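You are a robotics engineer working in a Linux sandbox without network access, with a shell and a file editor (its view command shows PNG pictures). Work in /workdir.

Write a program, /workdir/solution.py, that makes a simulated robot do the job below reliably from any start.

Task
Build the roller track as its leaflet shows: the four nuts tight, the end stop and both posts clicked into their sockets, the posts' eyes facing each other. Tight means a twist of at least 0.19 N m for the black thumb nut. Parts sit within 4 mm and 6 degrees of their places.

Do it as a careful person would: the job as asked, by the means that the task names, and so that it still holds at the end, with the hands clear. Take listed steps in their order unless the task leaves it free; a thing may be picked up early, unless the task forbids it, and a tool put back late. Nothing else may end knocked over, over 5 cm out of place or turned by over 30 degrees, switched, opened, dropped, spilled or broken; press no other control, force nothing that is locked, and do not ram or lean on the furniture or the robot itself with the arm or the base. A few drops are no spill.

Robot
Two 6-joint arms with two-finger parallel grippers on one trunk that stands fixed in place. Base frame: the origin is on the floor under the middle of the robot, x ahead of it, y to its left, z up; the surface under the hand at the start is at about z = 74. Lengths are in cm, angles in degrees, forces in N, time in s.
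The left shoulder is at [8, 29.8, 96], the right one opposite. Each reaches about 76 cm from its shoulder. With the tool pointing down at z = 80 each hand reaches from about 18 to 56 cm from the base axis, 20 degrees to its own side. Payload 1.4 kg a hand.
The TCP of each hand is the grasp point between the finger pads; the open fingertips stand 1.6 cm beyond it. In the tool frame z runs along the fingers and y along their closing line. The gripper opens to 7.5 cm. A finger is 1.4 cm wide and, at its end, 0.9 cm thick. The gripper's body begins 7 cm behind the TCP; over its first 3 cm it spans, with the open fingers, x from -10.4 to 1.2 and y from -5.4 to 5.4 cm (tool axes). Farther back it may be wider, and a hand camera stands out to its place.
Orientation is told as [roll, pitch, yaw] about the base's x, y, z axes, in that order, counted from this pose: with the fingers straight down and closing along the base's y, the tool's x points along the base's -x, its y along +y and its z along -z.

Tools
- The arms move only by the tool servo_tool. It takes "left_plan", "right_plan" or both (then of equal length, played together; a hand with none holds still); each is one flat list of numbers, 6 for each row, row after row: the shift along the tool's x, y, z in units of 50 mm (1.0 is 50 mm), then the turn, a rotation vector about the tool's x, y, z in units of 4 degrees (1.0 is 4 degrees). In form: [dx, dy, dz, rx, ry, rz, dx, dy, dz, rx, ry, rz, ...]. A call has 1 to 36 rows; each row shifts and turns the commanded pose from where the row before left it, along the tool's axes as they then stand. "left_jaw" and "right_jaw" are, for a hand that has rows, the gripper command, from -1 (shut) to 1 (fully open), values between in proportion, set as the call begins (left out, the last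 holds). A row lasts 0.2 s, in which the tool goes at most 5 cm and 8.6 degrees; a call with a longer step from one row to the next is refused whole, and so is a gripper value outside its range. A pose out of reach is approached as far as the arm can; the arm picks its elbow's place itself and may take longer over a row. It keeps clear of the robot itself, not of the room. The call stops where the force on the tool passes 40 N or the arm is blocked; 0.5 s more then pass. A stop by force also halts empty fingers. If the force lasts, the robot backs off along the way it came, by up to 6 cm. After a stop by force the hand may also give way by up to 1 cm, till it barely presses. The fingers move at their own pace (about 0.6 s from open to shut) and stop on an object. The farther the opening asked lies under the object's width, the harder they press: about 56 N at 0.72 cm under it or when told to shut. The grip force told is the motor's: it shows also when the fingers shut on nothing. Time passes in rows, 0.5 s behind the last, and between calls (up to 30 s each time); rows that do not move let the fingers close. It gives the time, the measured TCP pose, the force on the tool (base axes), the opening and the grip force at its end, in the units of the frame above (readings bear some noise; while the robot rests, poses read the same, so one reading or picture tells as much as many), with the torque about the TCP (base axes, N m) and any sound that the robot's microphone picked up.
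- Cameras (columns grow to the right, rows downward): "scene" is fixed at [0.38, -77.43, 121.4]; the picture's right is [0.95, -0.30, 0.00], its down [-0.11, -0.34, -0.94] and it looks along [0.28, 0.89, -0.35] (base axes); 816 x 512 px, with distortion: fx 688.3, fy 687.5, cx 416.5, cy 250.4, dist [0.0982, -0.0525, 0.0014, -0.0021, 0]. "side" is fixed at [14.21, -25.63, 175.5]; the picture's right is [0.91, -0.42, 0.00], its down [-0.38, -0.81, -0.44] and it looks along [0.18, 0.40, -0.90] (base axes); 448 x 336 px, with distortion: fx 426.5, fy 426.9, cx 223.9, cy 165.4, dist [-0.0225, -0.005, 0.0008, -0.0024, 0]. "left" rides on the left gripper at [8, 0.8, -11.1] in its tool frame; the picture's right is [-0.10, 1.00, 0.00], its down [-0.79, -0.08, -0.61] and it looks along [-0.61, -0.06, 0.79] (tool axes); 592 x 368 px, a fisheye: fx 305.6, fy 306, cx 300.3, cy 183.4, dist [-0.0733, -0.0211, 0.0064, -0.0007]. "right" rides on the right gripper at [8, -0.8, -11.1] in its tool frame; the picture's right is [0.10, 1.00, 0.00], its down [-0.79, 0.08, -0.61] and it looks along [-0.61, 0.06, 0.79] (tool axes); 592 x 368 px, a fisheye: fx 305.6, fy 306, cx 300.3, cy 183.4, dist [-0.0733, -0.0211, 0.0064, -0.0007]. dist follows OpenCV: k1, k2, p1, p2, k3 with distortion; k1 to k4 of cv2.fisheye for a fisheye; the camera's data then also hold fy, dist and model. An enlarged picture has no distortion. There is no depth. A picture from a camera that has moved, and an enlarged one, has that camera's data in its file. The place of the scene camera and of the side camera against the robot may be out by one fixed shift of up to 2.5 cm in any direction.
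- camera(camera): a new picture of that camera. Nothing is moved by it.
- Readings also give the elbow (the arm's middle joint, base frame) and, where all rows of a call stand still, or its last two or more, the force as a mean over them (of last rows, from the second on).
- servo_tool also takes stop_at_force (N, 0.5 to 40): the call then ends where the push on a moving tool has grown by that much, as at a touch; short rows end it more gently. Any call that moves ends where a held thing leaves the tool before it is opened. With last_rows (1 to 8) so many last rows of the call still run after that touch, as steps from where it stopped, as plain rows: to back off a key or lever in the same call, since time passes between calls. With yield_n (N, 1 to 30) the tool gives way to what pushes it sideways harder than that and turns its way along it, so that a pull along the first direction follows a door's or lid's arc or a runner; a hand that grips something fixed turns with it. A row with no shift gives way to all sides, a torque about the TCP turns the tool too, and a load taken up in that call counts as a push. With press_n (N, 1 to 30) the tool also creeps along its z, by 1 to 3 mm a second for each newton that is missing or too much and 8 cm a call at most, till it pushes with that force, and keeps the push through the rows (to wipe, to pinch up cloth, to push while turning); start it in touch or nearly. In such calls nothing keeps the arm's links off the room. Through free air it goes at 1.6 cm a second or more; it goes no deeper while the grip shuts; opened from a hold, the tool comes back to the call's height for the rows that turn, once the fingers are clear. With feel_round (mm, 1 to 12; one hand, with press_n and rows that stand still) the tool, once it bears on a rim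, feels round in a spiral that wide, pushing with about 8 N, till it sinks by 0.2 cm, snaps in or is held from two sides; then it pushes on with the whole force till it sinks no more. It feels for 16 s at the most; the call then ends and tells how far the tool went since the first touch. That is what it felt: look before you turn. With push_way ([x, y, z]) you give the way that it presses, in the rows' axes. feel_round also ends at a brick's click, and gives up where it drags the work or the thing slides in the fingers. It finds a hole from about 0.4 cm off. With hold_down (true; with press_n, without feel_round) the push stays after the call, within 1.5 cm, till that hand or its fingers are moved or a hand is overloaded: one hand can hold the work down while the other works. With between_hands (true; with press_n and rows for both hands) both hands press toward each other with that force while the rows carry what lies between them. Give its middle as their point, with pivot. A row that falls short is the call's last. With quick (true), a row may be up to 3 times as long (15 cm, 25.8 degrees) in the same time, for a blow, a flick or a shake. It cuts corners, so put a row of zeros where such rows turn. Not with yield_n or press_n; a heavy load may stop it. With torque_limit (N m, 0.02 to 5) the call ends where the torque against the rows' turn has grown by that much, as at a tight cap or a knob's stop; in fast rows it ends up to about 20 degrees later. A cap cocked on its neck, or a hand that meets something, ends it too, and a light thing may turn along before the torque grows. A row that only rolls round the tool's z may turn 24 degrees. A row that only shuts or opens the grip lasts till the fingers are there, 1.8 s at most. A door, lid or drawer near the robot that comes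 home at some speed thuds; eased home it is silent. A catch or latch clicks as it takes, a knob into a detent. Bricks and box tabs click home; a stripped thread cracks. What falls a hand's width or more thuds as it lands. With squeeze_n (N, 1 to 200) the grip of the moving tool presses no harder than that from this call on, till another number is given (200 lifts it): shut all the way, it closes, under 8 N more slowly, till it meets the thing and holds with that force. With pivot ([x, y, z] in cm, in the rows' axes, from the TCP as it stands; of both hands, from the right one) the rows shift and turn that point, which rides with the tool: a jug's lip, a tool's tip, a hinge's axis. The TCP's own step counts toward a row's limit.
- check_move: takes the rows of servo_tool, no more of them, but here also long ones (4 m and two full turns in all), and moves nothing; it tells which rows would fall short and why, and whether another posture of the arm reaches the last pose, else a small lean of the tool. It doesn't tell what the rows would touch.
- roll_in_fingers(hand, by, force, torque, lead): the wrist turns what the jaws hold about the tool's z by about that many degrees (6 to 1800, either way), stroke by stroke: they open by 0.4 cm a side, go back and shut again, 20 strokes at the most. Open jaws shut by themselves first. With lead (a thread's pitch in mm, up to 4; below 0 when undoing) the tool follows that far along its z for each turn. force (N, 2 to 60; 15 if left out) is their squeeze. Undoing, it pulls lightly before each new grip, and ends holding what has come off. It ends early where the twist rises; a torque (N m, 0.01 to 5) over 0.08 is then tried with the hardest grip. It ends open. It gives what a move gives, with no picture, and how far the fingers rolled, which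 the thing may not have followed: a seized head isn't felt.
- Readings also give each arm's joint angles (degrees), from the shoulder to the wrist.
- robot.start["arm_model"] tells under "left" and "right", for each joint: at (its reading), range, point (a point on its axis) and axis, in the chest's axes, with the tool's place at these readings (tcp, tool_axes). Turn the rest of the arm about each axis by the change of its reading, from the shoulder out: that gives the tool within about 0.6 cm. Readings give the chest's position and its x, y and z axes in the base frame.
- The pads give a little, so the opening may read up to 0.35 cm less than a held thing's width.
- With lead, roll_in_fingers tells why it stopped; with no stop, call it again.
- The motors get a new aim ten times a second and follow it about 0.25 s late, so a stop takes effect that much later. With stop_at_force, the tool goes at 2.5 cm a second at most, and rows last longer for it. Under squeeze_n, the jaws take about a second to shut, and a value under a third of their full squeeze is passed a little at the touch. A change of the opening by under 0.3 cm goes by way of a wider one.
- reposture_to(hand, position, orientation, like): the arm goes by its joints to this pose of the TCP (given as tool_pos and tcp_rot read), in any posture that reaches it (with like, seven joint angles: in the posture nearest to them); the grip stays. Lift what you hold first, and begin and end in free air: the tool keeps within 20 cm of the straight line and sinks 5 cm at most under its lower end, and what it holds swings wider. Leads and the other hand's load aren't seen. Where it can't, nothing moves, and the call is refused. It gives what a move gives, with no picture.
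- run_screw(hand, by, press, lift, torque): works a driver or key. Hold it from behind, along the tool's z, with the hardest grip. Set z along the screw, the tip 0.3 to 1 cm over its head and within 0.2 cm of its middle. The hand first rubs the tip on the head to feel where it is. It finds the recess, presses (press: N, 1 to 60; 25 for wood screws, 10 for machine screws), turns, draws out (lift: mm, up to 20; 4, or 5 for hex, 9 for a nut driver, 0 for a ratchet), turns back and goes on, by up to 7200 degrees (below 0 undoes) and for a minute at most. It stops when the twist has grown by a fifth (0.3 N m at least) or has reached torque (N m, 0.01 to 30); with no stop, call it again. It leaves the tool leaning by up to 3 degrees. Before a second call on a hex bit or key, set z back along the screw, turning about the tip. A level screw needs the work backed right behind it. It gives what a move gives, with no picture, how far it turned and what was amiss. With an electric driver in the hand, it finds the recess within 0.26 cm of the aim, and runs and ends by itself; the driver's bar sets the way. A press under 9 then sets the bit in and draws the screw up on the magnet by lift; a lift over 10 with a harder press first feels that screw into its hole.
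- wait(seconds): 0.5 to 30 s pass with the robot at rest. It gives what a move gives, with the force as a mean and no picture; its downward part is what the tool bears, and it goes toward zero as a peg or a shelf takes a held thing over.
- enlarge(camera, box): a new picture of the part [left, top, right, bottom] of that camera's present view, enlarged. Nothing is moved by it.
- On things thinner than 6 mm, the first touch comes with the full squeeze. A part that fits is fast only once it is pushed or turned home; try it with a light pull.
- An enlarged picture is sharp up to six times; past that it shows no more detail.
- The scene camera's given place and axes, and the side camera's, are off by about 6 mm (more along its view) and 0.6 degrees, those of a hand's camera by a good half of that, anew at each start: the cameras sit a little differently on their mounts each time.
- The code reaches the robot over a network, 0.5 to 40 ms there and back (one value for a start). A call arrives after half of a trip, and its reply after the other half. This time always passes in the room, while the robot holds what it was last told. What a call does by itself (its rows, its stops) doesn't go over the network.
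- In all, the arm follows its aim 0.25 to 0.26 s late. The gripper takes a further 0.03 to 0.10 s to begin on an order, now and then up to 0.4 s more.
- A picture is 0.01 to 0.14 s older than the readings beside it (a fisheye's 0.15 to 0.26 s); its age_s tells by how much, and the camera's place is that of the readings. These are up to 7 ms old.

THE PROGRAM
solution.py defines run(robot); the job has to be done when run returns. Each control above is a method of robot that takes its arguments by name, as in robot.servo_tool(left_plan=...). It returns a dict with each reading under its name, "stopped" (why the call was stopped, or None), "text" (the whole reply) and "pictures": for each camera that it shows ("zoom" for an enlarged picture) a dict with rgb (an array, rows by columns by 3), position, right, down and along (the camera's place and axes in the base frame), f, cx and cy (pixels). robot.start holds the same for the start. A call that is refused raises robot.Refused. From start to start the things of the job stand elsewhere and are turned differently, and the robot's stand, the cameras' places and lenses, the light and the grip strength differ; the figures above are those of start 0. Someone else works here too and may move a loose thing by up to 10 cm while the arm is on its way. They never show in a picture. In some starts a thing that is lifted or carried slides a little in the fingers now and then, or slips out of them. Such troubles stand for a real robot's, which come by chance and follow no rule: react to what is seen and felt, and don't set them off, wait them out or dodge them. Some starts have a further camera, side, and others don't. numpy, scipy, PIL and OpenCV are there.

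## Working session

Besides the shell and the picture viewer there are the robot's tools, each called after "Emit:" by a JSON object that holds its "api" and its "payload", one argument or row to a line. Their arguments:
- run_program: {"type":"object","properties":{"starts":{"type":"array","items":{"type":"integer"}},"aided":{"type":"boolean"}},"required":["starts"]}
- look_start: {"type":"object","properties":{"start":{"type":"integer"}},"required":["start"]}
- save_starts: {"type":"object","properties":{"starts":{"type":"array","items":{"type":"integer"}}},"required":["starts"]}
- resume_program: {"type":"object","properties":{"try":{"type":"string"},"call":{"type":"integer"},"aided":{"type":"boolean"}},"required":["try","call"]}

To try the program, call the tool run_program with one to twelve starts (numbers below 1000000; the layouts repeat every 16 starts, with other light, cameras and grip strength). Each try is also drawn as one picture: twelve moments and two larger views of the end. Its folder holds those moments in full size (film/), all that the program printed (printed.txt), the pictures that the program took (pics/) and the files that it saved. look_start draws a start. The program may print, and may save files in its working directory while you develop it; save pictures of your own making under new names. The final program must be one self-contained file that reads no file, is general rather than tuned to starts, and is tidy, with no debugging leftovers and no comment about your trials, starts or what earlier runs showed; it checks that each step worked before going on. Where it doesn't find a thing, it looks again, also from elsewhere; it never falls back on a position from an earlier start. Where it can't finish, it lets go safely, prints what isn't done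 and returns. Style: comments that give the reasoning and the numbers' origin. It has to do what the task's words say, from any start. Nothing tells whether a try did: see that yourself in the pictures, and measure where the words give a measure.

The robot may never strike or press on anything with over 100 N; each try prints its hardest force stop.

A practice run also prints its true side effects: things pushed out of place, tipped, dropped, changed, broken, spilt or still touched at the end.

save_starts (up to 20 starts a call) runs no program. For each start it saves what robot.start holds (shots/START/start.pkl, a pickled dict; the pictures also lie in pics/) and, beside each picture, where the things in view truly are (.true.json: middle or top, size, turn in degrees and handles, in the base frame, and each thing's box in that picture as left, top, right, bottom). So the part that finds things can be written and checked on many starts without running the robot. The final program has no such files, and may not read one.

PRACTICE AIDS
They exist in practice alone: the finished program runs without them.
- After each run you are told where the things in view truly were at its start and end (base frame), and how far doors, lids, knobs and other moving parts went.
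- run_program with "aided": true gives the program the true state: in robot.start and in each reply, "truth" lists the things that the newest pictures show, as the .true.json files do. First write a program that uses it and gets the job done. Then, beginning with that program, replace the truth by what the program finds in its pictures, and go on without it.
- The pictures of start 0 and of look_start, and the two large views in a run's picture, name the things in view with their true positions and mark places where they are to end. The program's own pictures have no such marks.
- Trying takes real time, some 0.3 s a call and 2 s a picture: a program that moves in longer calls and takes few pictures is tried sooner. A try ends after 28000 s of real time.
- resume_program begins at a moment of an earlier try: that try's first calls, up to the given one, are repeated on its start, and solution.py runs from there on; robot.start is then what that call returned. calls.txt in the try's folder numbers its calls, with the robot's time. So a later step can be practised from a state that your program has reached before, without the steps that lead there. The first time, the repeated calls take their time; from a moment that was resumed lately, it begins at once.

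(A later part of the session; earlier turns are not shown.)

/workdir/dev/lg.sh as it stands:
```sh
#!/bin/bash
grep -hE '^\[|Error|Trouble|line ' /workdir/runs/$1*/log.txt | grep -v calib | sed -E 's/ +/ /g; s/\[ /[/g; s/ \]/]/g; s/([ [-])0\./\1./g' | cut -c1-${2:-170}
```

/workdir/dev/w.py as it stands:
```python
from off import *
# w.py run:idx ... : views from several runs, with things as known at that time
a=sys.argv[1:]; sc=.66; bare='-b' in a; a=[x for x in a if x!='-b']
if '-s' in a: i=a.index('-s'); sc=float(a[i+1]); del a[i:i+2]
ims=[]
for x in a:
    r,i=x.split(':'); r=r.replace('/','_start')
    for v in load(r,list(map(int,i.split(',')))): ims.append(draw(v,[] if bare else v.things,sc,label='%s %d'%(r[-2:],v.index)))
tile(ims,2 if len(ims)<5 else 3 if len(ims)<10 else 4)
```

```bash
cd /workdir; T(){ dev/lg.sh 032_start$1 165 | awk -F'[][ ]' -v a=$2 -v b=$3 '$2>=a && $2<=b' | grep -v ' miss '; }; echo 60; T 60 1890 1940; echo 67; T 67 425 450; echo 68; T 68 1195 1275; echo 71; T 71 570 620
```

```text
60
[1890.8 v221] shut 1.88 52.90 [.09 -.16 .11 .06 -.06 -.06]
[1892.3 v222] grip [.02 -.01 .02 -.95 -.19 .57] [.77 373.] or [.05 -.02 -.02 -1.02 -.4 .52] [.77 373.]
[1897.5 v223] locate bed [-.23 .39 .63 1.73 1.05 -.04] .66 1336
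[1897.5 v224] watch [-.05 -.34 -.38 -.02 .01 -.46] .66 1411
[1897.5 v224] grip [-.01 .03 .04 -.74 .45 .33] [.68 209. .62 114.] or [-.01 .03 .04 -.75 .45 .34] [.69 209. .62 113.]
[1905.5 v225] locate bed [-.14 -.1 -.03 -.16 -.08 .05] .75 1015
[1905.5 v226] watch [.09 .11 .11 .01 .04 .18] .62 1421
[1905.5 v226] grip [.02 .01 .02 -.67 -.29 .32] [.67 247. .64 113.] or [.02 .01 .02 -.66 -.28 .33] [.67 246. .64 114.]
[1905.5 v226] off [.31 .09 .51 .31 .09 .53] [.7 -.3 -.1]
[1909.1 v226] off [-.09 .08 -.13 -.09 .09 -.11] [-.5 -3.1 -.6]
[1910.4 v226] off [.14 -.11 -.27 .13 -.1 -.24] [1.3 3.6 -.7]
[1911.8 v226] off [-.06 . -.09 -.07 .01 -.07] [-.5 .6 -1.3]
[1913.1 v226] off [-.01 .02 .31 .01 .01 .33] [-1.4 -2.3 -.1]
[1914.5 v226] off [-.21 .1 .09 -.2 .09 .1] [-.6 -2.3 -.4]
[1915.8 v226] off [.19 -.1 -.2 .21 -.12 -.17] [.6 3.6 -.3]
[1917.2 v226] off [-.14 .07 .12 -.12 .05 .14] [-1.3 -2.9 -.4]
[1918.5 v227] locate bed [-.07 -.16 -.01 -.06 -.05 .19] .76 1068
[1918.5 v228] watch [.11 .01 .13 -.04 -.15 .11] .64 1377
[1918.5 v228] grip [-. .02 -.04 -.59 .01 .38] [.71 234. .62 114.] or [-. .02 -.04 -.61 .03 .39] [.71 234. .62 114.]
[1918.5 v228] off [-.04 .19 .09 -.02 .16 .11] [.1 .4 .2]
[1922.0 v228] off [.27 -.01 -.18 .3 -.04 -.15] [.5 1. .2]
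[1923.3 v228] off [-.04 .14 .05 -.02 .12 .07] [-1. -.8 -.4]
[1924.6 v228] off [-.04 .14 .05 -.02 .12 .07] [-.4 -1.4 -.9]
[1927.3 v228] landed [-.07 -.15 .33 -.07 -.16 .36] [-.3 -2.9 -1.] .00
[1927.3 v229] locate bed [-.08 -.05 .05 -.1 .07 .06] .77 912
[1927.3 v230] watch [.01 -.02 .12 -.12 -.01 .1] .63 1336
[1927.3 v230] grip [-.03 .02 .02 -.56 .19 .2] [.69 224. .59 94.] or [-.04 .02 .02 -.53 .31 .19] [.69 221. .6 92.]
[1927.3 v230] peck 0 0 [.01 -.09 .27 .01 -.09 .3] [-.3 -2.9 -1.] 
[1930.8 v230] press 4 [-.05 -.14 -.01 -.07 -.13 .] [2.2 5.2 7.2] snap
[1932.1 v231] locate bed [-.07 -.1 . .01 .03 .18] .77 938
[1932.1 v232] watch [.07 . .1 -.06 -.16 .02] .64 1333
[1932.1 v232] grip [.02 -.01 .01 -.43 .89 .16] [.7 220. .58 87.] or [.02 -.01 .02 -.43 1. .16] [.7 216. .57 85.]
[1932.1 v232] pressed [. -.1 .06 . -.11 .04] [.4 2.9 .6] snap
[1937.6 v232] TROUBLE the sender has popped out of its socket snappop
[1937.6 v232] CHECK trouble cpu 348
67
[426.0 v101] locate bed [-.04 .1 .12 .05 .01 -.07] .60 1309
[426.0 v101] placed roller [.02 .05 -.07 -.59 -.05 .15] .70 146 .12
[426.0 v101] CHECK roller6 cpu 161
[426.0 v101] PLAN rail left 2.44 [55.11 6.66 74.59] [.33 -. 1.89] tilt 12 lean 13 13 4 0 
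[432.1 v102] locate rail [-.99 .06 .16 -.02 -.24 -.03] .82 219
[432.1 v102] lengthwise .25 .05
[435.2 v103] locate rail [.02 .16 .09 -. .08 -.25] .87 281
[444.7 v103] down [.15 -.08 .11 . .08 -.4] [1.9 -1. 5.4]
[446.4 v103] shut 1.50 53.30 [.04 -.01 .1 -.1 -.09 -.44]
[446.4 v103] TROUBLE a move is out of reach 
[446.4 v103] CHECK trouble cpu 163
68
[1196.2 v158] turn 11 .02 2.21 [-.12 .01 1.82] -> .04 [.48 .21 1.81] [.7 -3.8 3.6] None 
[1213.8 v158] turn 12 -.04 2.38 [-.02 -.01 1.77] -> .05 [.45 .19 1.74] [.6 -2.5 4.9] None 
[1231.2 v158] turn 13 -.08 2.40 [-.09 -.02 1.82] -> .04 [.45 .19 1.81] [. -4.1 3.5] None 
[1244.0 v158] TROUBLE the nut is not on its stud 
[1246.5 v158] CHECK trouble cpu 255
[1255.4 v160] nut [(0.6, array([40.9, 15.9, 81.3])), (0.57, array([40.9, 15.9, 81.])), (0.25, array([32.9, 14.1, 75.2]))]
[1255.4 v160] SOUGHT nut [40.87 15.9 81.96] .48
[1255.4 v160] stroke left 24 .00
[1263.6 v161] locate bed [.04 .03 .14 .02 1.08 -.11] .63 1117
71
[571.0 v122] locate bed [-.08 -.1 .04 .1 .09 -.05] .71 1376
[571.0 v122] placed rail [.12 .01 .07 .25 .19 .02] .81 318 .16
[571.0 v122] CHECK rail7 cpu 214
[571.0 v122] PLAN rail right 2.85 [58.27 -6.9 74.58] [-3.17 . 1.85] tilt 6 lean 10 6 8 0 [26.97 -8.97]
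[582.8 v123] locate rail [.24 -.14 -.52 -.96 -.13 .1] .63 334
[582.8 v123] lengthwise -1.00 .29
[586.0 v124] locate rail [.25 -.18 -.01 -. -.02 .22] .24 418
[586.0 v124] TROUBLE the rail does not show where it was 
[589.4 v124] CHECK trouble cpu 217
[598.5 v126] rail [(0.87, array([58.4, -6.5, 74.])), (0.87, array([58.6, -6.5, 73.5])), (0.78, array([57.9, -6.4, 75.]))]
[598.5 v126] SOUGHT rail [58.36 -6.51 74.58] .03
[598.5 v126] PLAN rail right 3.70 [58.36 -6.51 74.58] [-.7 . 1.9] tilt 26 lean 27 26 -8 0 
[607.7 v127] locate rail [.84 .17 .13 -1.05 -.18 .38] .71 304
[607.7 v127] lengthwise -1.25 .59
[611.1 v128] locate rail [.02 -.29 .14 . .02 -.24] .84 277
[618.0 v128] down [.01 -.03 .02 .1 -.27 -.01] [3.8 1.2 1.3]
[619.7 v128] shut 1.51 55.20 [-.06 -.19 -.03 .18 -.3 -.04]
```

```bash
cd /workdir; T(){ dev/lg.sh 032_start$1 140 | awk -F'[][ ]' -v a=$2 -v b=$3 '$2>=a && $2<=b' | grep -v ' miss '; }; echo 66; T 66 1700 2090 | grep -E 'PLAN|peck|press|TROUBLE|shut|CHECK' | head -64; echo 71;  T 71 1880 2240 | grep -E 'PLAN|peck|pressed|TROUBLE|shut|CHECK' | head -40
```

```text
66
[1703.0 v202] press 4 [.01 .08 .11 . .08 .12] [2. .9 .2] 
[1704.3 v202] press 4 [.02 .04 -.06 .01 .04 -.04] [2.1 1.4 7.4] snap
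[1705.7 v204] pressed [-.02 -.02 -.02 -.03 -.01 -.01] [-1.8 .6 -3.7] snap
[1711.0 v205] CHECK reflector14 cpu 251
[1711.0 v205] PLAN sender left .93 [57.06 23.64 78.24] [. .2 7.9] tilt 0 lean 5 1 -5 0 
[1730.0 v207] shut 1.91 52.20 [-.05 -.03 .28 .19 -.07 -.36]
[1759.3 v216] peck 0 0 [-.04 -.07 .36 -.04 -.08 .2] [-2.8 . 2.7] 
[1763.1 v216] press 4 [.07 .02 .09 .07 .02 .08] [1.2 -.6 4.1] 
[1764.4 v216] press 4 [.07 .02 .01 .07 .02 .01] [-1.6 -1.5 13.] 
[1766.6 v216] press 8 [.07 -.02 .02 .07 -.02 .02] [.4 -2.1 10.6] 
[1768.7 v216] press 12 [.07 -.02 -. .07 -.01 .01] [-1.5 -1.4 14.3] 
[1770.9 v216] press 16 [.17 -.15 -.16 .17 -.15 -.16] [-1.5 -2.2 22.6] 
[1773.0 v216] press 16 [.19 -.09 -.14 .19 -.09 -.13] [-1.4 -.2 22.9] 
[1775.1 v216] press 20 [.19 -.16 -.16 .19 -.16 -.16] [-.4 -1.4 22.3] 
[1776.5 v218] pressed [.03 -.03 .11 .05 -.04 .1] [-2. -.1 2.7] 
[1788.8 v222] peck 0 0 [-.03 -.05 .42 -.02 -.06 .29] [-.1 -.5 .6] 
[1792.1 v222] press 4 [.1 .03 .15 .1 .03 .17] [.8 .2 -.2] 
[1793.5 v222] press 4 [.09 .02 .04 .09 .02 .06] [1.1 .3 3.2] 
[1795.6 v222] press 8 [.19 -.01 .01 .2 -.02 .03] [1.1 .8 3.6] 
[1797.7 v222] press 12 [.18 -.05 -.05 .19 -.06 -.04] [-1.8 .1 16.6] 
[1799.9 v222] press 16 [.13 -.15 -.13 .13 -.15 -.11] [-.3 -2.5 22.1] 
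[1802.0 v222] press 20 [.17 -.19 -.13 .17 -.18 -.1] [. -.2 21.7] 
[1803.3 v224] pressed [-.01 .02 .18 -. .01 .22] [.4 . -1.2] 
[1815.5 v228] peck 0 0 [. -.06 .33 .01 -.07 .16] [-.8 -.3 2.5] 
[1818.8 v228] press 4 [.12 -.02 .06 .12 -.02 .06] [1.5 .2 .8] 
[1820.2 v228] press 4 [.09 -.01 .02 .09 -.02 .02] [-2.5 -1.3 11.5] 
[1822.3 v228] press 8 [.09 -.11 -.05 .09 -.11 -.05] [-1.8 -1.7 14.3] 
[1824.4 v228] press 12 [.11 -.19 -.11 .11 -.19 -.13] [-4.1 -3.1 21.8] 
[1826.6 v228] press 16 [.14 -.3 -.26 .15 -.31 -.27] [.2 -2.5 23.4] 
[1828.7 v228] press 20 [.14 -.45 -.33 .15 -.45 -.33] [-1. -.2 23.6] 
[1830.1 v230] pressed [-. -.02 .07 -. -.02 .07] [-2.3 -4. 18.7] 
[1847.0 v234] peck 1 0 [-.04 -.04 .47 -.05 -.04 .34] [-1.6 .3 -.8] 
[1850.5 v234] press 4 [.07 -.06 .2 .08 -.06 .2] [2. -.1 -.4] 
[1851.9 v234] press 4 [.09 -.03 .01 .09 -.03 .02] [-1.2 .1 7.7] 
[1853.2 v234] press 4 [.1 -.03 -.01 .1 -.04 -.01] [-2.5 . 10.8] 
[1855.3 v234] press 8 [.12 -.07 .04 .12 -.08 .04] [-1.9 -1.8 11.5] 
[1857.5 v234] press 12 [.18 -.11 -.04 .19 -.12 -.02] [-1. -.2 12.] 
[1859.6 v234] press 16 [.18 -.11 -.08 .19 -.12 -.06] [1.6 .3 17.6] 
[1861.8 v234] press 20 [.2 -.24 -.17 .21 -.24 -.15] [-1.3 -2.2 21.7] 
[1863.1 v236] pressed [-.01 . .09 -. -. .11] [-.8 .2 1.7] 
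[1879.7 v240] peck 1 180 [-. -.24 .82 .02 -.27 .66] [.5 -3.2 16.9] 
[1892.3 v244] peck 1 60 [.01 -.05 .28 .01 -.06 .16] [-.4 1.4 -.3] 
[1895.6 v244] press 4 [.02 .05 .04 .02 .05 .05] [1.4 -1.1 6.] 
[1896.9 v244] press 4 [.02 .04 .02 .02 .04 .04] [-.4 -.5 12.7] 
[1899.1 v244] press 8 [.02 -.04 .03 .02 -.04 .04] [-.6 .2 9.2] 
[1901.2 v244] press 12 [.02 -.05 .02 .02 -.05 .01] [-1.4 -1. 14.9] 
[1903.3 v244] press 16 [.05 -.09 -.02 .05 -.09 -.01] [.4 -.9 15.7] 
[1905.5 v244] press 20 [.07 -.1 -.07 .07 -.1 -.07] [.4 -1.2 21.4] 
[1906.8 v246] pressed [. -.01 .13 .01 -.02 .14] [-1.1 .3 .9] 
[1919.4 v250] peck 1 240 [-.01 -.02 .33 .02 -.06 .16] [-1.6 .7 -.8] 
[1922.7 v250] press 4 [.06 -.02 .07 .06 -.03 .07] [1.6 .3 -.6] 
[1924.1 v250] press 4 [.09 .01 .02 .1 . .02] [-.5 -.5 8.3] 
[1926.2 v250] press 8 [.06 -.07 -.03 .06 -.07 -.03] [-.7 -1.9 21.9] 
[1928.3 v250] press 12 [.03 -.13 -.08 .03 -.13 -.08] [-.6 -2.3 21.5] 
[1930.5 v250] press 16 [.11 -.1 -.1 .11 -.11 -.09] [-1.9 -.1 21.9] 
[1932.6 v250] press 20 [.11 -.22 -.17 .11 -.22 -.17] [.2 . 22.3] 
[1934.0 v252] pressed [. -.05 .1 . -.05 .08] [-2.1 .1 5.4] 
[1946.4 v256] peck 1 120 [.03 -.41 .82 .03 -.42 .66] [.4 -2.6 20.9] 
[1964.5 v260] peck 1 300 [.01 -.02 .33 -. -.01 .26] [-2.3 1.3 -.6] 
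[1968.2 v260] press 4 [.21 -.05 .18 .21 -.05 .19] [2.1 .8 -1.] 
[1970.4 v260] press 8 [.21 -.05 .05 .21 -.04 .07] [2.5 .6 5.1] 
[1972.5 v260] press 12 [.15 -.07 .01 .15 -.06 .02] [1. .5 10.9] 
[1974.6 v260] press 16 [.25 -.08 -.02 .25 -.08 .01] [1.4 .9 7.8] 
[1976.8 v260] press 20 [.27 -.18 -.12 .28 -.19 -.09] [.6 . 20.3] 
71
[1887.1 v207] CHECK nut12 cpu 373
[1887.1 v207] PLAN stop left 1.49 [37.24 -7.9 77.41] [. . 7.3] tilt 12 lean 12 11 0 0 
[1901.3 v209] shut .88 55.30 [.13 .08 .25 -.22 .3 .01]
[1924.6 v218] peck 0 0 [.08 . .35 .06 .01 .46] [-1. 1.5 -.3] 
[1940.6 v220] pressed [-.07 .04 -.1 -.07 .04 -.12] [-.5 .3 4.4] 
[1950.3 v224] peck 0 0 [.03 .03 .33 .02 .04 .41] [-2.5 .9 .2] 
[1964.9 v226] pressed [-.04 .01 -.07 -.01 -. -.05] [-.8 -.2 -.3] 
[1975.8 v230] peck 0 0 [.03 .02 .3 .03 .03 .38] [-1.8 1.6 .] 
[1991.8 v232] pressed [-.06 . -.09 -.04 -. -.06] [-2.5 2.3 1.6] 
[2001.3 v236] peck 1 0 [.09 -.02 .35 .05 -. .4] [-1.1 2. -.2] 
[2019.4 v238] pressed [-. . -.07 -.01 .01 -.07] [-2.2 1.5 -1.1] 
[2030.4 v242] peck 1 180 [.08 -.03 .33 .07 -.03 .48] [-5. .9 1.8] 
[2045.0 v244] pressed [-.04 .02 -.08 -.01 .01 -.06] [-1.8 -.1 3.8] 
[2058.8 v248] peck 1 60 [.1 .02 .34 .06 .04 .4] [-2.4 1.2 -.2] 
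[2073.3 v250] pressed [.06 .03 .05 .04 .04 .04] [1.3 -1.5 .3] 
[2085.5 v254] peck 1 240 [-.22 -.09 .64 -.22 -.09 .74] [-1.9 1.4 10.6] 
[2093.5 v258] peck 1 120 [.1 .02 .27 .08 .03 .39] [-2.3 2. .] 
[2109.2 v260] pressed [.02 .03 .02 .02 .03 .05] [-2.2 1.6 -.4] 
[2119.1 v264] peck 1 300 [.05 .02 .28 .04 .02 .38] [-.9 2.9 .7] 
[2135.0 v266] pressed [.06 .03 .01 .04 .04 .03] [-1.5 .9 2.3] 
[2147.1 v270] peck 0 0 [.03 -. .27 .01 .01 .34] [-2.1 1.2 .4] 
[2161.7 v272] pressed [-.04 -. -.08 . -.02 -.05] [-1. -.5 4.3] 
[2165.3 v272] TROUBLE the stop does not go in 
[2165.3 v272] CHECK trouble cpu 441
[2181.1 v274] PLAN stop left 1.49 [39.61 .33 77.84] [. . 7.3] tilt 12 lean 13 12 0 0 
[2191.3 v276] shut .87 55.10 [.01 -.01 .11 .24 .03 .2]
[2218.6 v285] peck 0 0 [.1 -.02 .19 .07 . .32] [-1.8 2.1 -.2] 
[2224.7 v287] pressed [-.04 .01 -.09 -.02 . -.08] [-1.3 2.3 -4.2] snap
[2229.7 v288] CHECK stop13 cpu 460
[2229.7 v288] PLAN reflector left 1.27 [57.21 10.48 78.29] [. .2 7.9] tilt 26 lean 26 26 0 0 
```

```bash
cd /workdir; T(){ dev/lg.sh 032_start$1 150 | awk -F'[][ ]' -v a=$2 -v b=$3 '$2>=a && $2<=b' | grep -v ' miss '; }; T 66 1985 2090 | grep -E 'PLAN|peck|press|TROUBLE|shut|CHECK|grip'| cut -c1-130 | tail -22; T 71 1924 1941; cd dev; python3 w.py 032/66:217,218 032/71:219,220,286,287 -b -s 0.8
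```

```text
[1996.9 v266] press 4 [.1 -.07 .04 .08 -.06 .05] [-2. -1.2 7.1] 
[1999.1 v266] press 8 [.09 -.15 -. .09 -.14 .01] [2. -1.5 8.2] 
[2001.2 v266] press 12 [.09 -.15 -.05 .09 -.15 -.04] [-2.1 -.7 17.1] 
[2003.4 v266] press 16 [.1 -.2 -.09 .09 -.19 -.09] [-2.1 -.8 20.8] 
[2005.5 v266] press 20 [.14 -.24 -.15 .13 -.23 -.13] [.1 -.5 22.2] 
[2006.9 v268] grip [.01 .02 .05 .48 -.06 .04] [.71 242. .58 84.] or [-.03 .02 .08 .41 2.62 .3] [.71 263. .51 84.]
[2006.9 v268] pressed [-.03 -.05 .08 -.04 -.04 .07] [-1.7 -1.2 5.2] 
[2010.3 v268] TROUBLE the sender does not go in 
[2010.3 v268] CHECK trouble cpu 321
[2018.1 v269] grip [.04 .07 -.01 .59 .1 -.29] [.64 478.] or [-.1 . .15 .14 .83 .04] [.72 435.]
[2026.4 v270] PLAN sender left .00 [42.31 12.25 78.58] [. .2 7.9] tilt 0 lean 1 1 0 0 
[2041.4 v272] shut 1.86 51.80 [.14 .04 -.02 -.03 -.01 -.1]
[2042.9 v273] grip [.05 .01 .04 .45 .06 -.08] [.71 388.] or [-.03 . .21 .44 .21 -.04] [.77 374.]
[2048.1 v275] grip [.07 .02 .04 .4 .4 .1] [.64 233. .61 112.] or [.1 .03 .05 .44 .04 .09] [.68 235. .64 122.]
[2055.9 v277] grip [.15 .08 -.21 .62 -.97 .08] [.67 265. .3 115.] or [.16 .08 -.22 .64 -1.03 .14] [.66 271. .32 114.]
[2066.1 v279] grip [-.06 .05 .01 .26 1.45 .09] [.6 247. .56 93.] or [-.08 .05 -.01 .22 1.69 .15] [.62 247. .6 92.]
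[2071.0 v281] grip [-.06 . .11 .07 .36 .07] [.61 228. .6 75.] or [-.09 -. .15 -.07 1.43 .] [.58 226. .67 73.]
[2071.0 v281] peck 0 0 [-.04 .02 .33 -.06 .03 .17] [-1.4 -1.2 -.8] 
[2074.4 v281] press 4 [.05 .21 . .04 .22 .01] [.2 . .] snap
[2075.8 v283] grip [-.01 .01 -.04 -.02 .9 .06] [.62 221. .71 67.] or [-.01 .01 -.03 -.02 .92 .08] [.61 223. .68 69.]
[2075.8 v283] pressed [-.04 -.02 .04 -.04 -.02 .02] [-1.4 -.4 -2.8] snap
[2080.9 v284] CHECK sender15 cpu 341
[1924.6 v216] landed [.05 . .32 .04 .01 .44] [-1. 1.5 -.3] .00
[1924.6 v217] locate bed [.01 -.07 . .03 .13 .06] .72 751
[1924.6 v218] watch [-.06 -.02 .06 .15 -.02 -.02] .72 1018
[1924.6 v218] grip [.05 -. -.01 .33 .09 .16] [.72 54. .57 158.] or [.05 -. -.01 .35 .06 .19] [.71 55. .57 158.]
[1924.6 v218] peck 0 0 [.08 . .35 .06 .01 .46] [-1. 1.5 -.3] 
[1928.0 v218] press 4 [.04 -.02 .06 .02 -.01 .08] [1.6 -.4 .1] 
[1929.4 v218] press 4 [.03 -.01 -.09 .02 -.01 -.09] [-1.3 .4 4.1] 
[1930.7 v218] press 4 [.01 -.01 -.12 . -.01 -.12] [-.6 .1 4.9] 
[1932.8 v218] press 8 [-.08 -.03 -.19 -.09 -.02 -.2] [1.2 -.9 9.7] 
[1935.0 v218] press 12 [-.11 -.03 -.21 -.12 -.02 -.22] [.3 -.8 15.6] 
[1937.1 v218] press 16 [-.15 -.05 -.33 -.16 -.04 -.32] [-1.6 . 21.5] 
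[1939.3 v218] press 20 [-.28 -.18 -.4 -.29 -.18 -.38] [1.4 -1.3 21.6] 
[1940.6 v219] locate bed [-.04 .05 -.08 -.06 -.01 .04] .74 744
[1940.6 v220] watch [-.01 .08 -.1 -.01 -.05 -.04] .72 995
[1940.6 v220] grip [-.05 .05 .04 .01 .08 .08] [.53 31. .63 155.] or [-.05 .01 .02 -.09 .05 .02] [.49 32. .63 153.]
[1940.6 v220] pressed [-.07 .04 -.1 -.07 .04 -.12] [-.5 .3 4.4] 
```

View /workdir/tmp/m.png

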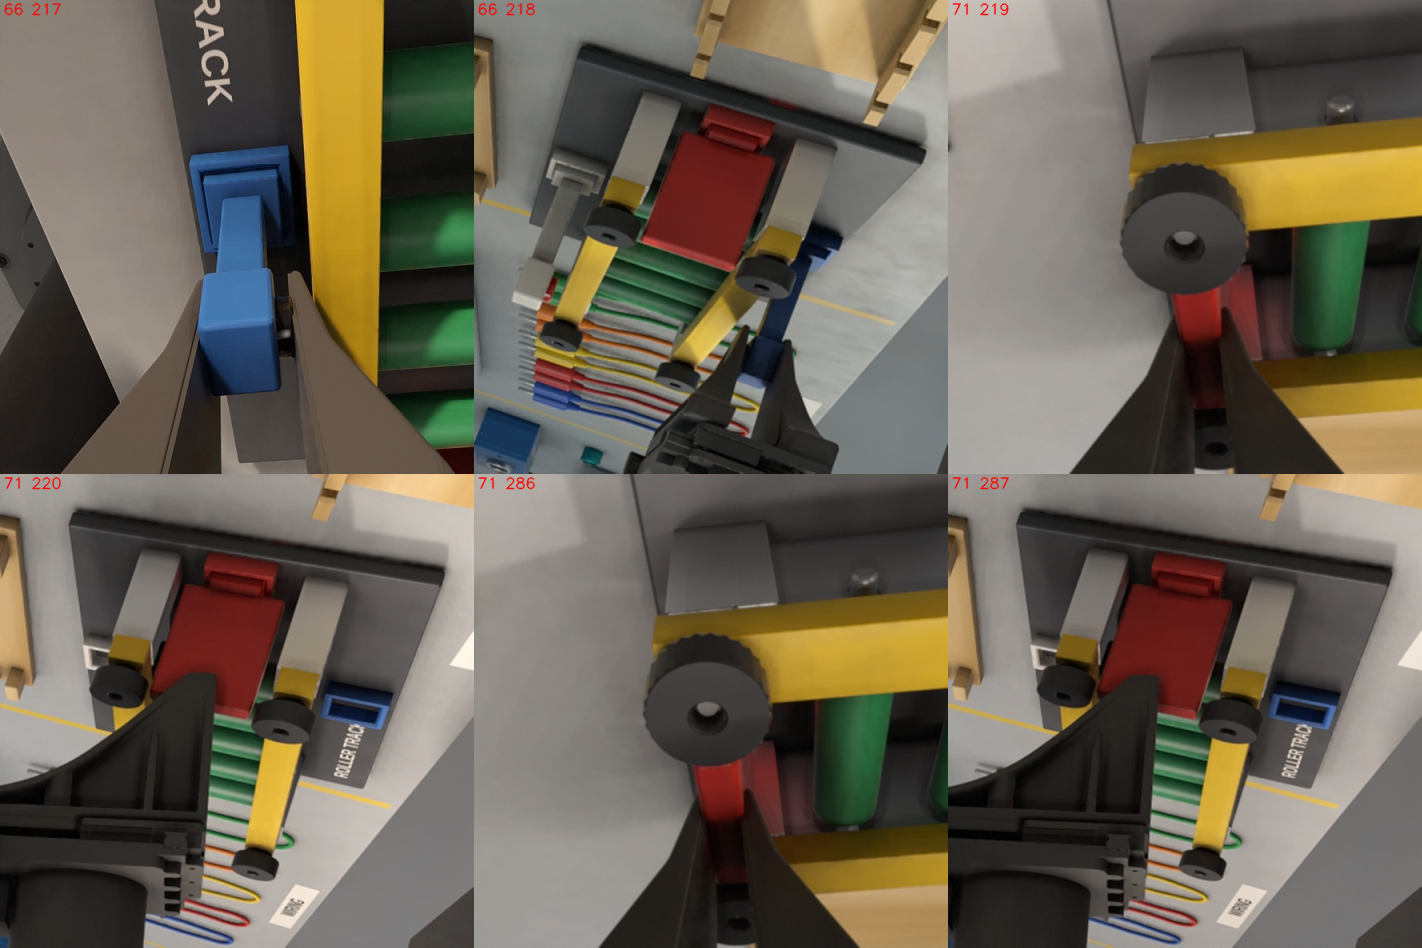

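```bash
cd /workdir; python3 - <<'E'
import glob,re,os
for d in sorted(glob.glob('runs/02[5-9]*')+glob.glob('runs/03*')):
    if not os.path.exists(d+'/log.txt'): continue
    o='';cur=None
    for l in open(d+'/log.txt'):
        l=re.sub(r'\s+',' ',l)
        if ' PLAN ' in l: k=l.split('PLAN ')[1].split()[0]; new=True
        m=re.search(r' press (\d+)',l)
        if m: f=m[1]; n=(cur or 0)+1; cur=n; last=l
        if ' pressed ' in l:
            if new: o+=' | '+k[:3]; new=False
            o+=' %s%s'%(f if 'snap' in l.split('pop')[-1] else 'x','(%d)'%cur if 'snap' in l else '')+('P' if 'pop' in l else ''); cur=0
        if 'popped' in l: o+=' POP'
    if o: print(d[5:],o)
E
```

```text
027_start33  | sto 4(2) | ref 4(2) | sen 4(1)
027_start36  | sto 4(1) | ref 4(1) | sen 4(2)
027_start37  | sto 4(2) | ref 4(1) | sen 4(1)
027_start42  | sto 4(1) | ref 4(1) | sen 4(1)
027_start43  | ref 4(2) | sen x(2)P 4(1)P
027_start46  | sto 4(2) | ref 4(2) | sen 4(1)
028_start49  | sto 8(3) | ref 4(2) | sen 4(1)
028_start50  | sto x x x x x x x x x | sto x x x x x x x | sto x | sto x x x x x x x x x
028_start51  | sto x x x x x x x x x | sto x x x x x x x x | sto 4(2) | ref 4(1) | sen 4(1)
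028_start53  | sto x x x x x x x | sto x x x x x x x | sto x x x x x x x | sto x x x x x x x x | sto x x x x x x x
028_start58  | sto 4(1) | ref 4(1) | sen 4(2)
028_start59  | sto x x x x x x | sto x x x x x x x x
031_start38  | ref x(2)P 4(1)P
031_start44  | sen 4(2)
032_start60  | sto 4(2) | ref 4(1) | sen 4(1) POP | sen 4(1)
032_start61  | sto 4(2) | ref 4(1) | sen x(2)P 4(2)P
032_start63  | sto 4(1) | ref 4(2) | sen 4(2)
032_start64  | sto 4(3) | ref 4(2) | sen 4(2)
032_start65  | sto 4(2) | ref 4(1) | sen 4(1)
032_start66  | sto 4(1) | ref 4(2) | sen x x x x x x x x | sen 4(1)
032_start67  | sto 4(2) | ref 4(2) | sen 4(1)
032_start68  | sto 4(2) | ref 4(1) | sen 4(2)
032_start69  | sto 4(2) | ref 4(1) | sen 4(2)
032_start71  | sto x x x x x x x x x | sto 4(2) | ref 4(2) | sen 4(2)
032_start72  | sto 4(2) | ref 4(1) | sen 8(4)
```

```bash
cd /workdir; for s in 028_start50 028_start51 028_start53 028_start59 ; do echo == $s; dev/lg.sh $s 120 | awk '/PLAN stop/{p=1} p' | grep -E 'PLAN|shut|pressed' | awk '/PLAN/{n=0} {n++} n<=4' | head -12; done; echo; for s in 60 61 63 64 65 66 67 68 69 71 72; do dev/lg.sh 032_start$s 120 | awk '/CHECK nut12/{p=1} p' | grep -E 'PLAN (stop)|shut|pressed' | head -3 | cut -d']' -f2- | tr '\n' ' ' | cut -c1-230; echo; done
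```

```text
== 028_start50
[1787.1 v173] PLAN stop left 1.30 [48.01 -4.5 77.42] [. . 7.] tilt 26 0 0 
[1804.8 v175] shut .87 52.00 [.03 .05 -.01 -.07 -.3 -.14]
[2091.0 v218] PLAN stop left 1.07 [50.3 14.97 77.69] [. . 7.] tilt 6 0 0 
[2104.4 v220] shut .87 52.20 [.01 -.02 .02 .03 -.21 -.2]
[2169.3 v231] pressed [.02 . .24 .04 -. .25] [-1.3 -.2 3.] 
[2210.0 v237] pressed [.03 -.07 .24 .04 -.07 .26] [-2.1 -1. 4.8] 
[2557.6 v281] PLAN stop left 1.07 [42.43 6.18 77.82] [. . 7.] tilt 6 0 0 
[2568.9 v283] shut .86 52.00 [.03 .04 -.07 .27 -.18 .12]
[2652.3 v294] pressed [.03 .07 .27 .04 .06 .29] [-1.6 2.4 9.3] 
[2701.9 v300] pressed [-.03 -.15 .69 -.04 -.14 .7] [-1.6 -.1 3.4] 
[3036.7 v340] PLAN stop left 1.07 [42.41 6.23 77.77] [. . 7.] tilt 6 0 0 
[3049.2 v342] shut .87 52.50 [-.02 .09 .01 .23 -.16 -.19]
== 028_start51
[2604.7 v283] PLAN stop left 1.07 [31.4 -7.26 77.41] [. . 7.] tilt 6 0 0 
[2619.3 v285] shut .83 53.20 [.03 .03 .01 -.17 -.01 -.]
[2692.4 v296] pressed [.05 -.09 .35 .03 -.08 .32] [-1.9 -1.7 5.5] 
[2735.4 v302] pressed [.01 -.11 .33 -.01 -.1 .3] [-1.3 -1. 12.4] 
[3097.2 v346] PLAN stop left 1.07 [51.51 19.58 77.53] [. . 7.] tilt 6 0 0 
[3112.3 v348] shut .86 53.30 [.06 -.08 .01 .3 .08 -.15]
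[3191.0 v359] pressed [.05 -.2 .26 .07 -.21 .35] [-1. .4 8.3] 
[3235.0 v365] pressed [.07 -.1 .23 .06 -.1 .29] [-.5 -1. 3.1] 
[3583.9 v407] PLAN stop left 1.07 [51.61 19.46 77.54] [. . 7.] tilt 6 0 0 
[3593.9 v409] shut .86 53.40 [-.06 .05 -.03 -.37 -.09 -.29]
[3654.9 v420] pressed [-. .02 -.07 .02 .01 -.05] [-1.9 -1.9 -3.9] snap
[3667.7 v421] PLAN reflector left .00 [44.08 20.1 78.27] [. .2 7.9] tilt 0 0 0 
== 028_start53
[2525.9 v250] PLAN stop left 1.07 [47.19 15.48 77.42] [. . 7.] tilt 6 0 0 
[2540.3 v252] shut .82 54.40 [-.01 -.04 -.03 .14 -.12 -.4]
[2631.1 v263] pressed [.06 .15 .27 .04 .16 .2] [1.2 -.7 13.1] 
[2686.6 v269] pressed [.01 .08 .31 -. .09 .3] [. -.3 -1.7] 
[3029.7 v309] PLAN stop left 1.07 [46.96 15. 77.39] [. . 7.] tilt 6 0 0 
[3042.1 v311] shut .85 53.70 [-.02 -.02 -.06 .06 -.1 .12]
[3120.8 v322] pressed [.07 .08 .24 .04 .1 .24] [-.9 -.4 5.7] 
[3170.6 v328] pressed [-.04 -.17 .58 -.02 -.18 .61] [.7 -.8 6.5] 
[3547.3 v368] PLAN stop left 1.07 [47.08 15.03 77.4] [. . 7.] tilt 6 0 0 
[3557.2 v370] shut .85 53.50 [.01 .02 .05 -.2 .18 -.11]
[3641.3 v381] pressed [.03 .09 .36 . .11 .37] [-1.4 .9 1.7] 
[3692.2 v387] pressed [.07 .11 .34 .04 .12 .29] [.4 .5 6.9] 
== 028_start59
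[2019.2 v197] PLAN stop right 1.07 [50.59 -15.88 77.41] [. . 7.] tilt 6 0 0 
[2040.1 v199] shut .86 55.80 [.06 -.07 .08 .15 .2 .29]
[2125.5 v210] pressed [.04 .11 .24 .03 .11 .17] [2.2 . 9.2] 
[2173.8 v216] pressed [.04 .07 .26 .03 .07 .22] [-1.3 -2.1 -.1] 
[2466.3 v254] PLAN stop right 1.07 [45.36 -8.97 77.44] [. . 7.] tilt 6 0 0 
[2476.5 v256] shut .86 56.00 [.05 -.04 .12 .13 -. .06]
[2557.1 v267] pressed [.05 .1 .28 .06 .09 .23] [2.2 .4 8.2] 
[2605.4 v273] pressed [.02 .09 .28 .03 .09 .24] [-1.6 -1.4 2.1] 

 PLAN stop right 1.49 [34.03 -23.09 77.42] [. . 7.3] tilt 12 lean 12 12 0 0   shut .86 52.50 [-.04 -.1 .02 .18 -.07 .15]  pressed [.04 -. -.14 .03 -. -.14] [.4 -.7 -5.2] snap 

 PLAN stop right 1.49 [37.83 -17.86 77.42] [. . 7.3] tilt 12 lean 12 12 0 0   shut .87 57.10 [-.05 .02 .03 .01 -.2 .04]  pressed [.03 -.02 -.13 .02 -.02 -.08] [-.5 -.4 -1.2] snap 

 PLAN stop right 1.49 [43.11 -23.1 77.4] [. . 7.3] tilt 12 lean 12 11 0 0   shut .85 53.10 [.04 -.03 -.02 -.2 -.08 .21]  pressed [.03 .02 -.08 .05 .01 -.11] [.1 .9 -1.1] snap 

 PLAN stop left 2.58 [46.48 -8.17 77.41] [. . 7.3] tilt 26 lean 26 26 0 15   shut .85 55.90 [.3 -.17 .11 .24 .38 -.3]  pressed [. -.02 -.09 -.01 -.01 -.07] [-.5 -.1 -7.3] snap 

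 PLAN stop left 1.63 [58.21 35.52 77.55] [. . 7.3] tilt 18 lean 19 18 0 0   shut .87 53.90 [-.08 .05 .08 -.16 -.2 .18]  pressed [-.01 .01 -.09 -.01 .01 -.09] [.4 -.1 -2.7] snap 

 PLAN stop left 1.58 [48.14 -4.53 77.43] [. . 7.3] tilt 26 lean 26 26 0 0   shut .85 52.00 [.17 -.07 .13 .14 .29 -.12]  pressed [-.05 -.06 -.12 -.05 -.06 -.06] [-4.6 .9 12.2] snap 

 PLAN stop left 1.49 [31.67 -7.8 77.41] [. . 7.3] tilt 12 lean 12 12 0 0   shut .87 53.10 [-.04 -.21 .04 .26 -.2 .2]  pressed [.02 .03 -.16 .02 .03 -.13] [1.2 -1.1 -.4] snap 

 PLAN stop left 1.58 [52.56 2.02 77.4] [. . 7.3] tilt 26 lean 26 25 0 0   shut .86 55.50 [-.06 -.01 .06 .08 -.16 .19]  pressed [-.02 .01 -.09 .01 . -.08] [.6 -1.1 .5] snap 

 PLAN stop left 1.49 [47.21 15.39 77.42] [. . 7.3] tilt 12 lean 12 12 0 0   shut .86 54.20 [.04 .03 .06 .03 .14 .01]  pressed [.02 .08 -.07 .02 .08 -.07] [-2.2 .5 -3.1] snap 

 PLAN stop left 1.49 [37.24 -7.9 77.41] [. . 7.3] tilt 12 lean 12 11 0 0   shut .88 55.30 [.13 .08 .25 -.22 .3 .01]  pressed [-.07 .04 -.1 -.07 .04 -.12] [-.5 .3 4.4]  

 PLAN stop left 3.10 [19.32 -14.68 77.4] [. . 7.3] tilt 24 lean 24 24 0 0 [33.5 -7.5]  shut .86 54.60 [-.02 .01 .08 .07 -.07 -.15]  PLAN stop left 2.20 [33.55 -7.3 77.84] [. . 7.3] tilt 26 lean 26 25 0 0  
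```

```bash
cd /workdir; ls; ls src dev; wc -l src/*; cat build.sh; cat dev/hooks.py dev/e17.py
```

```text
__pycache__
build.sh
dev
mont.py
pics
runs
shots
solution.py
src
start0
tmp
dev:
__pycache__
ba.py
base.py
ck.sh
d1.py
d10.py
d11.py
d12.py
d13.py
d14.py
d15.py
d16.py
d17.py
d18.py
d19.py
d2.py
d20.py
d21.py
d22.py
d23.py
d24.py
d25.py
d26.py
d27.py
d28.py
d29.py
d3.py
d30.py
d31.py
d32.py
d4.py
d5.py
d6.py
d7.py
d8.py
d9.py
e10.py
e11.py
e12.py
e13.py
e14.py
e15.py
e16.py
e17.py
e18.py
e19.py
e2.py
e3.py
e4.py
e5.py
e6.py
e7.py
e8.py
e9.py
e_survey.py
ends.py
f1.py
f2.py
f3.py
g1.py
g2.py
g3.py
hooks.py
k1.py
k2.py
k3.py
kin0.py
lg.sh
models0.py
n1.py
n2.py
n3.py
n4.py
off.py
p1.py
p2.py
p3.py
pall.sh
plot.py
prof.py
prof2.py
q1.py
q2.py
q3.py
q4.py
q5.py
show.py
t.py
t1.py
t2.py
t3.py
t4.py
t5.py
t6.py
top.py
tri.py
v.py
vis.py
w.py

src:
10_geometry.py
20_models.py
30_vision.py
35_search.py
40_arm.py
50_survey.py
60_plan.py
70_hands.py
80_job.py
   182 src/10_geometry.py
   150 src/20_models.py
   260 src/30_vision.py
   172 src/35_search.py
   267 src/40_arm.py
   272 src/50_survey.py
   441 src/60_plan.py
   351 src/70_hands.py
   116 src/80_job.py
  2211 total
#!/bin/bash
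# build.sh [extra dev file...] : development build; build.sh final : the tidy program
cd /workdir
if [ "$1" = final ]; then cat src/*.py > solution.py; else
 (echo "import os; os.environ['OMP_NUM_THREADS']=os.environ['OPENBLAS_NUM_THREADS']='1'"; cat src/*.py dev/hooks.py "$@") > solution.py; fi
python3 -m py_compile solution.py

# ==== development hooks (not part of the final program) ====
import pickle as _pk, os as _os, time as _time, glob as _glob, traceback as _tb
np.set_printoptions(suppress=True,precision=2,linewidth=200,legacy='1.25')
_LOG=open('log.txt','w',buffering=1) if not globals().get('OFFLINE') else None
_NV=[0]; _SC=[]
def _clock(): return max([x.reply['clock'] for x in getattr(_SC[0],'arms',[])] or [0]) if _SC else 0
def LOG(*a):
    print('[%.1f v%d]'%(_clock(),_NV[0]-1),*[('%.2f'%x if isinstance(x,float) else x) for x in a],file=_LOG)
_START=int(_os.getcwd().split('start')[-1].split('_')[0]) if 'start' in _os.getcwd() else 0
if not globals().get('OFFLINE'):
    _vi=View.__init__
    def _vinit(self,arm,picture):
        _vi(self,arm,picture); self.index=_NV[0]; _NV[0]+=1; ts=_SC[0].things
        _os.makedirs('views',exist_ok=True)
        _pk.dump(dict(side=arm.side,width=arm.width,pic={**picture,'rgb':None},fix=getattr(arm,'fix',np.eye(4)),other=[(a.pose,a.width,a.held and ts.index(a.held)) for a in getattr(_SC[0],'arms',[]) if a is not arm],told_mount=arm.told_mount,mount=arm.mount,offsets=arm.offsets,base=arm.base,told_base=arm.told_base,first=arm.first,errors=arm.errors,lash=arm.lash,white=arm.white,clock=arm.reply['clock'],
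                      held=arm.held and (arm.held.kind,arm.held.local),hi=arm.held and ts.index(arm.held),things=[(t.kind if t.kind!='box' else 'nut',t.pose) for t in ts],holders=[ts.index(t.holder) if t.holder in ts else None for t in ts]),open('views/%d.pkl'%self.index,'wb'))
    View.__init__=_vinit
    _an=Arm.note; _AF=open('arm.txt','w',buffering=1)
    def _anote(self,reply):
        _an(self,reply)
        if hasattr(self,'aim'): print(reply['clock'],int(self.side=='left'),int(bool(reply.get('stopped'))),*np.r_[joints(self.aim),self.read,self.force,self.torque,self.width].round(3),file=_AF)
    Arm.note=_anote
    _si=Scene.__init__
    def _sinit(self,*a): _SC.append(self); self.things=[]; _si(self,*a)
    Scene.__init__=_sinit
def CHECK(job,name):
    "pickles the job's state for resume_program"
    robot=job.arms[0].robot; pics=[a.reply.get('pictures') for a in job.arms]
    class P(_pk.Pickler):
        def persistent_id(s,o):
            if o is robot: return 'robot'
            if isinstance(o,View) or o is not None and any(o is p for p in pics): return 'none'
            if isinstance(o,type) and globals().get(o.__name__) is o: return o.__name__
    with open('ck_%.2f_%s.pkl'%(_clock(),name.replace(' ','-')),'wb') as f: P(f).dump(job)
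    LOG('CHECK',name,'cpu %.0f'%_time.process_time())
def RESTORE(cls,robot,f=None):
    if f is None:
        fs=_glob.glob('/workdir/tmp/ck/%d_*.pkl'%_START); t=lambda f: float(f.split('_')[-1][:-4]); f=min(fs,key=lambda f:abs(t(f)-robot.start['clock'])); LOG('restored',f,robot.start['clock'])
    class U(_pk.Unpickler):
        def persistent_load(s,k): return robot if k=='robot' else None if k=='none' else globals().get(k,cls)
    job=U(open(f,'rb')).load(); job.__class__=cls; _SC[:]=[job]
    if not hasattr(job,'area'):
        for t in job.things: t.solid=SOLIDS[t.kind]
        for a in job.arms: a.span=0; a.fix=np.eye(4)
        job.missed=[]; job.stuck=[]; job.mark_off(job.clutter)
    for t in job.things:
        if t.kind not in ('box',): t.solid=SOLIDS[t.kind]
        if t.kind=='stand': job.stand=t
    for a in job.arms: a.miss=getattr(a,'miss',np.zeros(6))
    if not hasattr(job,'lost'): job.lost=[]
    return job
def COMPARE(job):
    T=_pk.load(open('/workdir/tmp/truth.pkl','rb'))[_START%16]; o=''
    for t in job.things:
        c=[(norm(t.middle[:2]-m[:2]),(heading(t.pose)-y+180)%360-180) for n,m,y in T if t.kind in n.replace('reflector post','reflector')]
        if c: d,a=min(c); o+=' %s %.1f'%(t.kind[:3],d)+(' (%.0f)'%a if t.kind in POSTS else '')
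    LOG('vs truth',o)
def SKIP(cls,robot):
    "takes the survey of this start from an earlier try"
    f=sorted(_glob.glob('/workdir/runs/*_start%d/ck_*_survey.pkl'%_START))[-1]; job=RESTORE(cls,robot,f)
    for a in job.arms: a.fix=np.eye(4); a.read=None; a.lash=np.zeros(6); a.note(robot.start); a.restart()
    return job
def HOOK(*a): pass
_run=run
_an2=Arm.note
def _capped(self,reply):
    _an2(self,reply)
    if reply['clock']>3300: raise RuntimeError('practice cap')
Arm.note=_capped
def run(robot):
    try: _run(robot)
    except Exception: LOG(_tb.format_exc()); print('CRASH',_tb.format_exc()[-300:])
```

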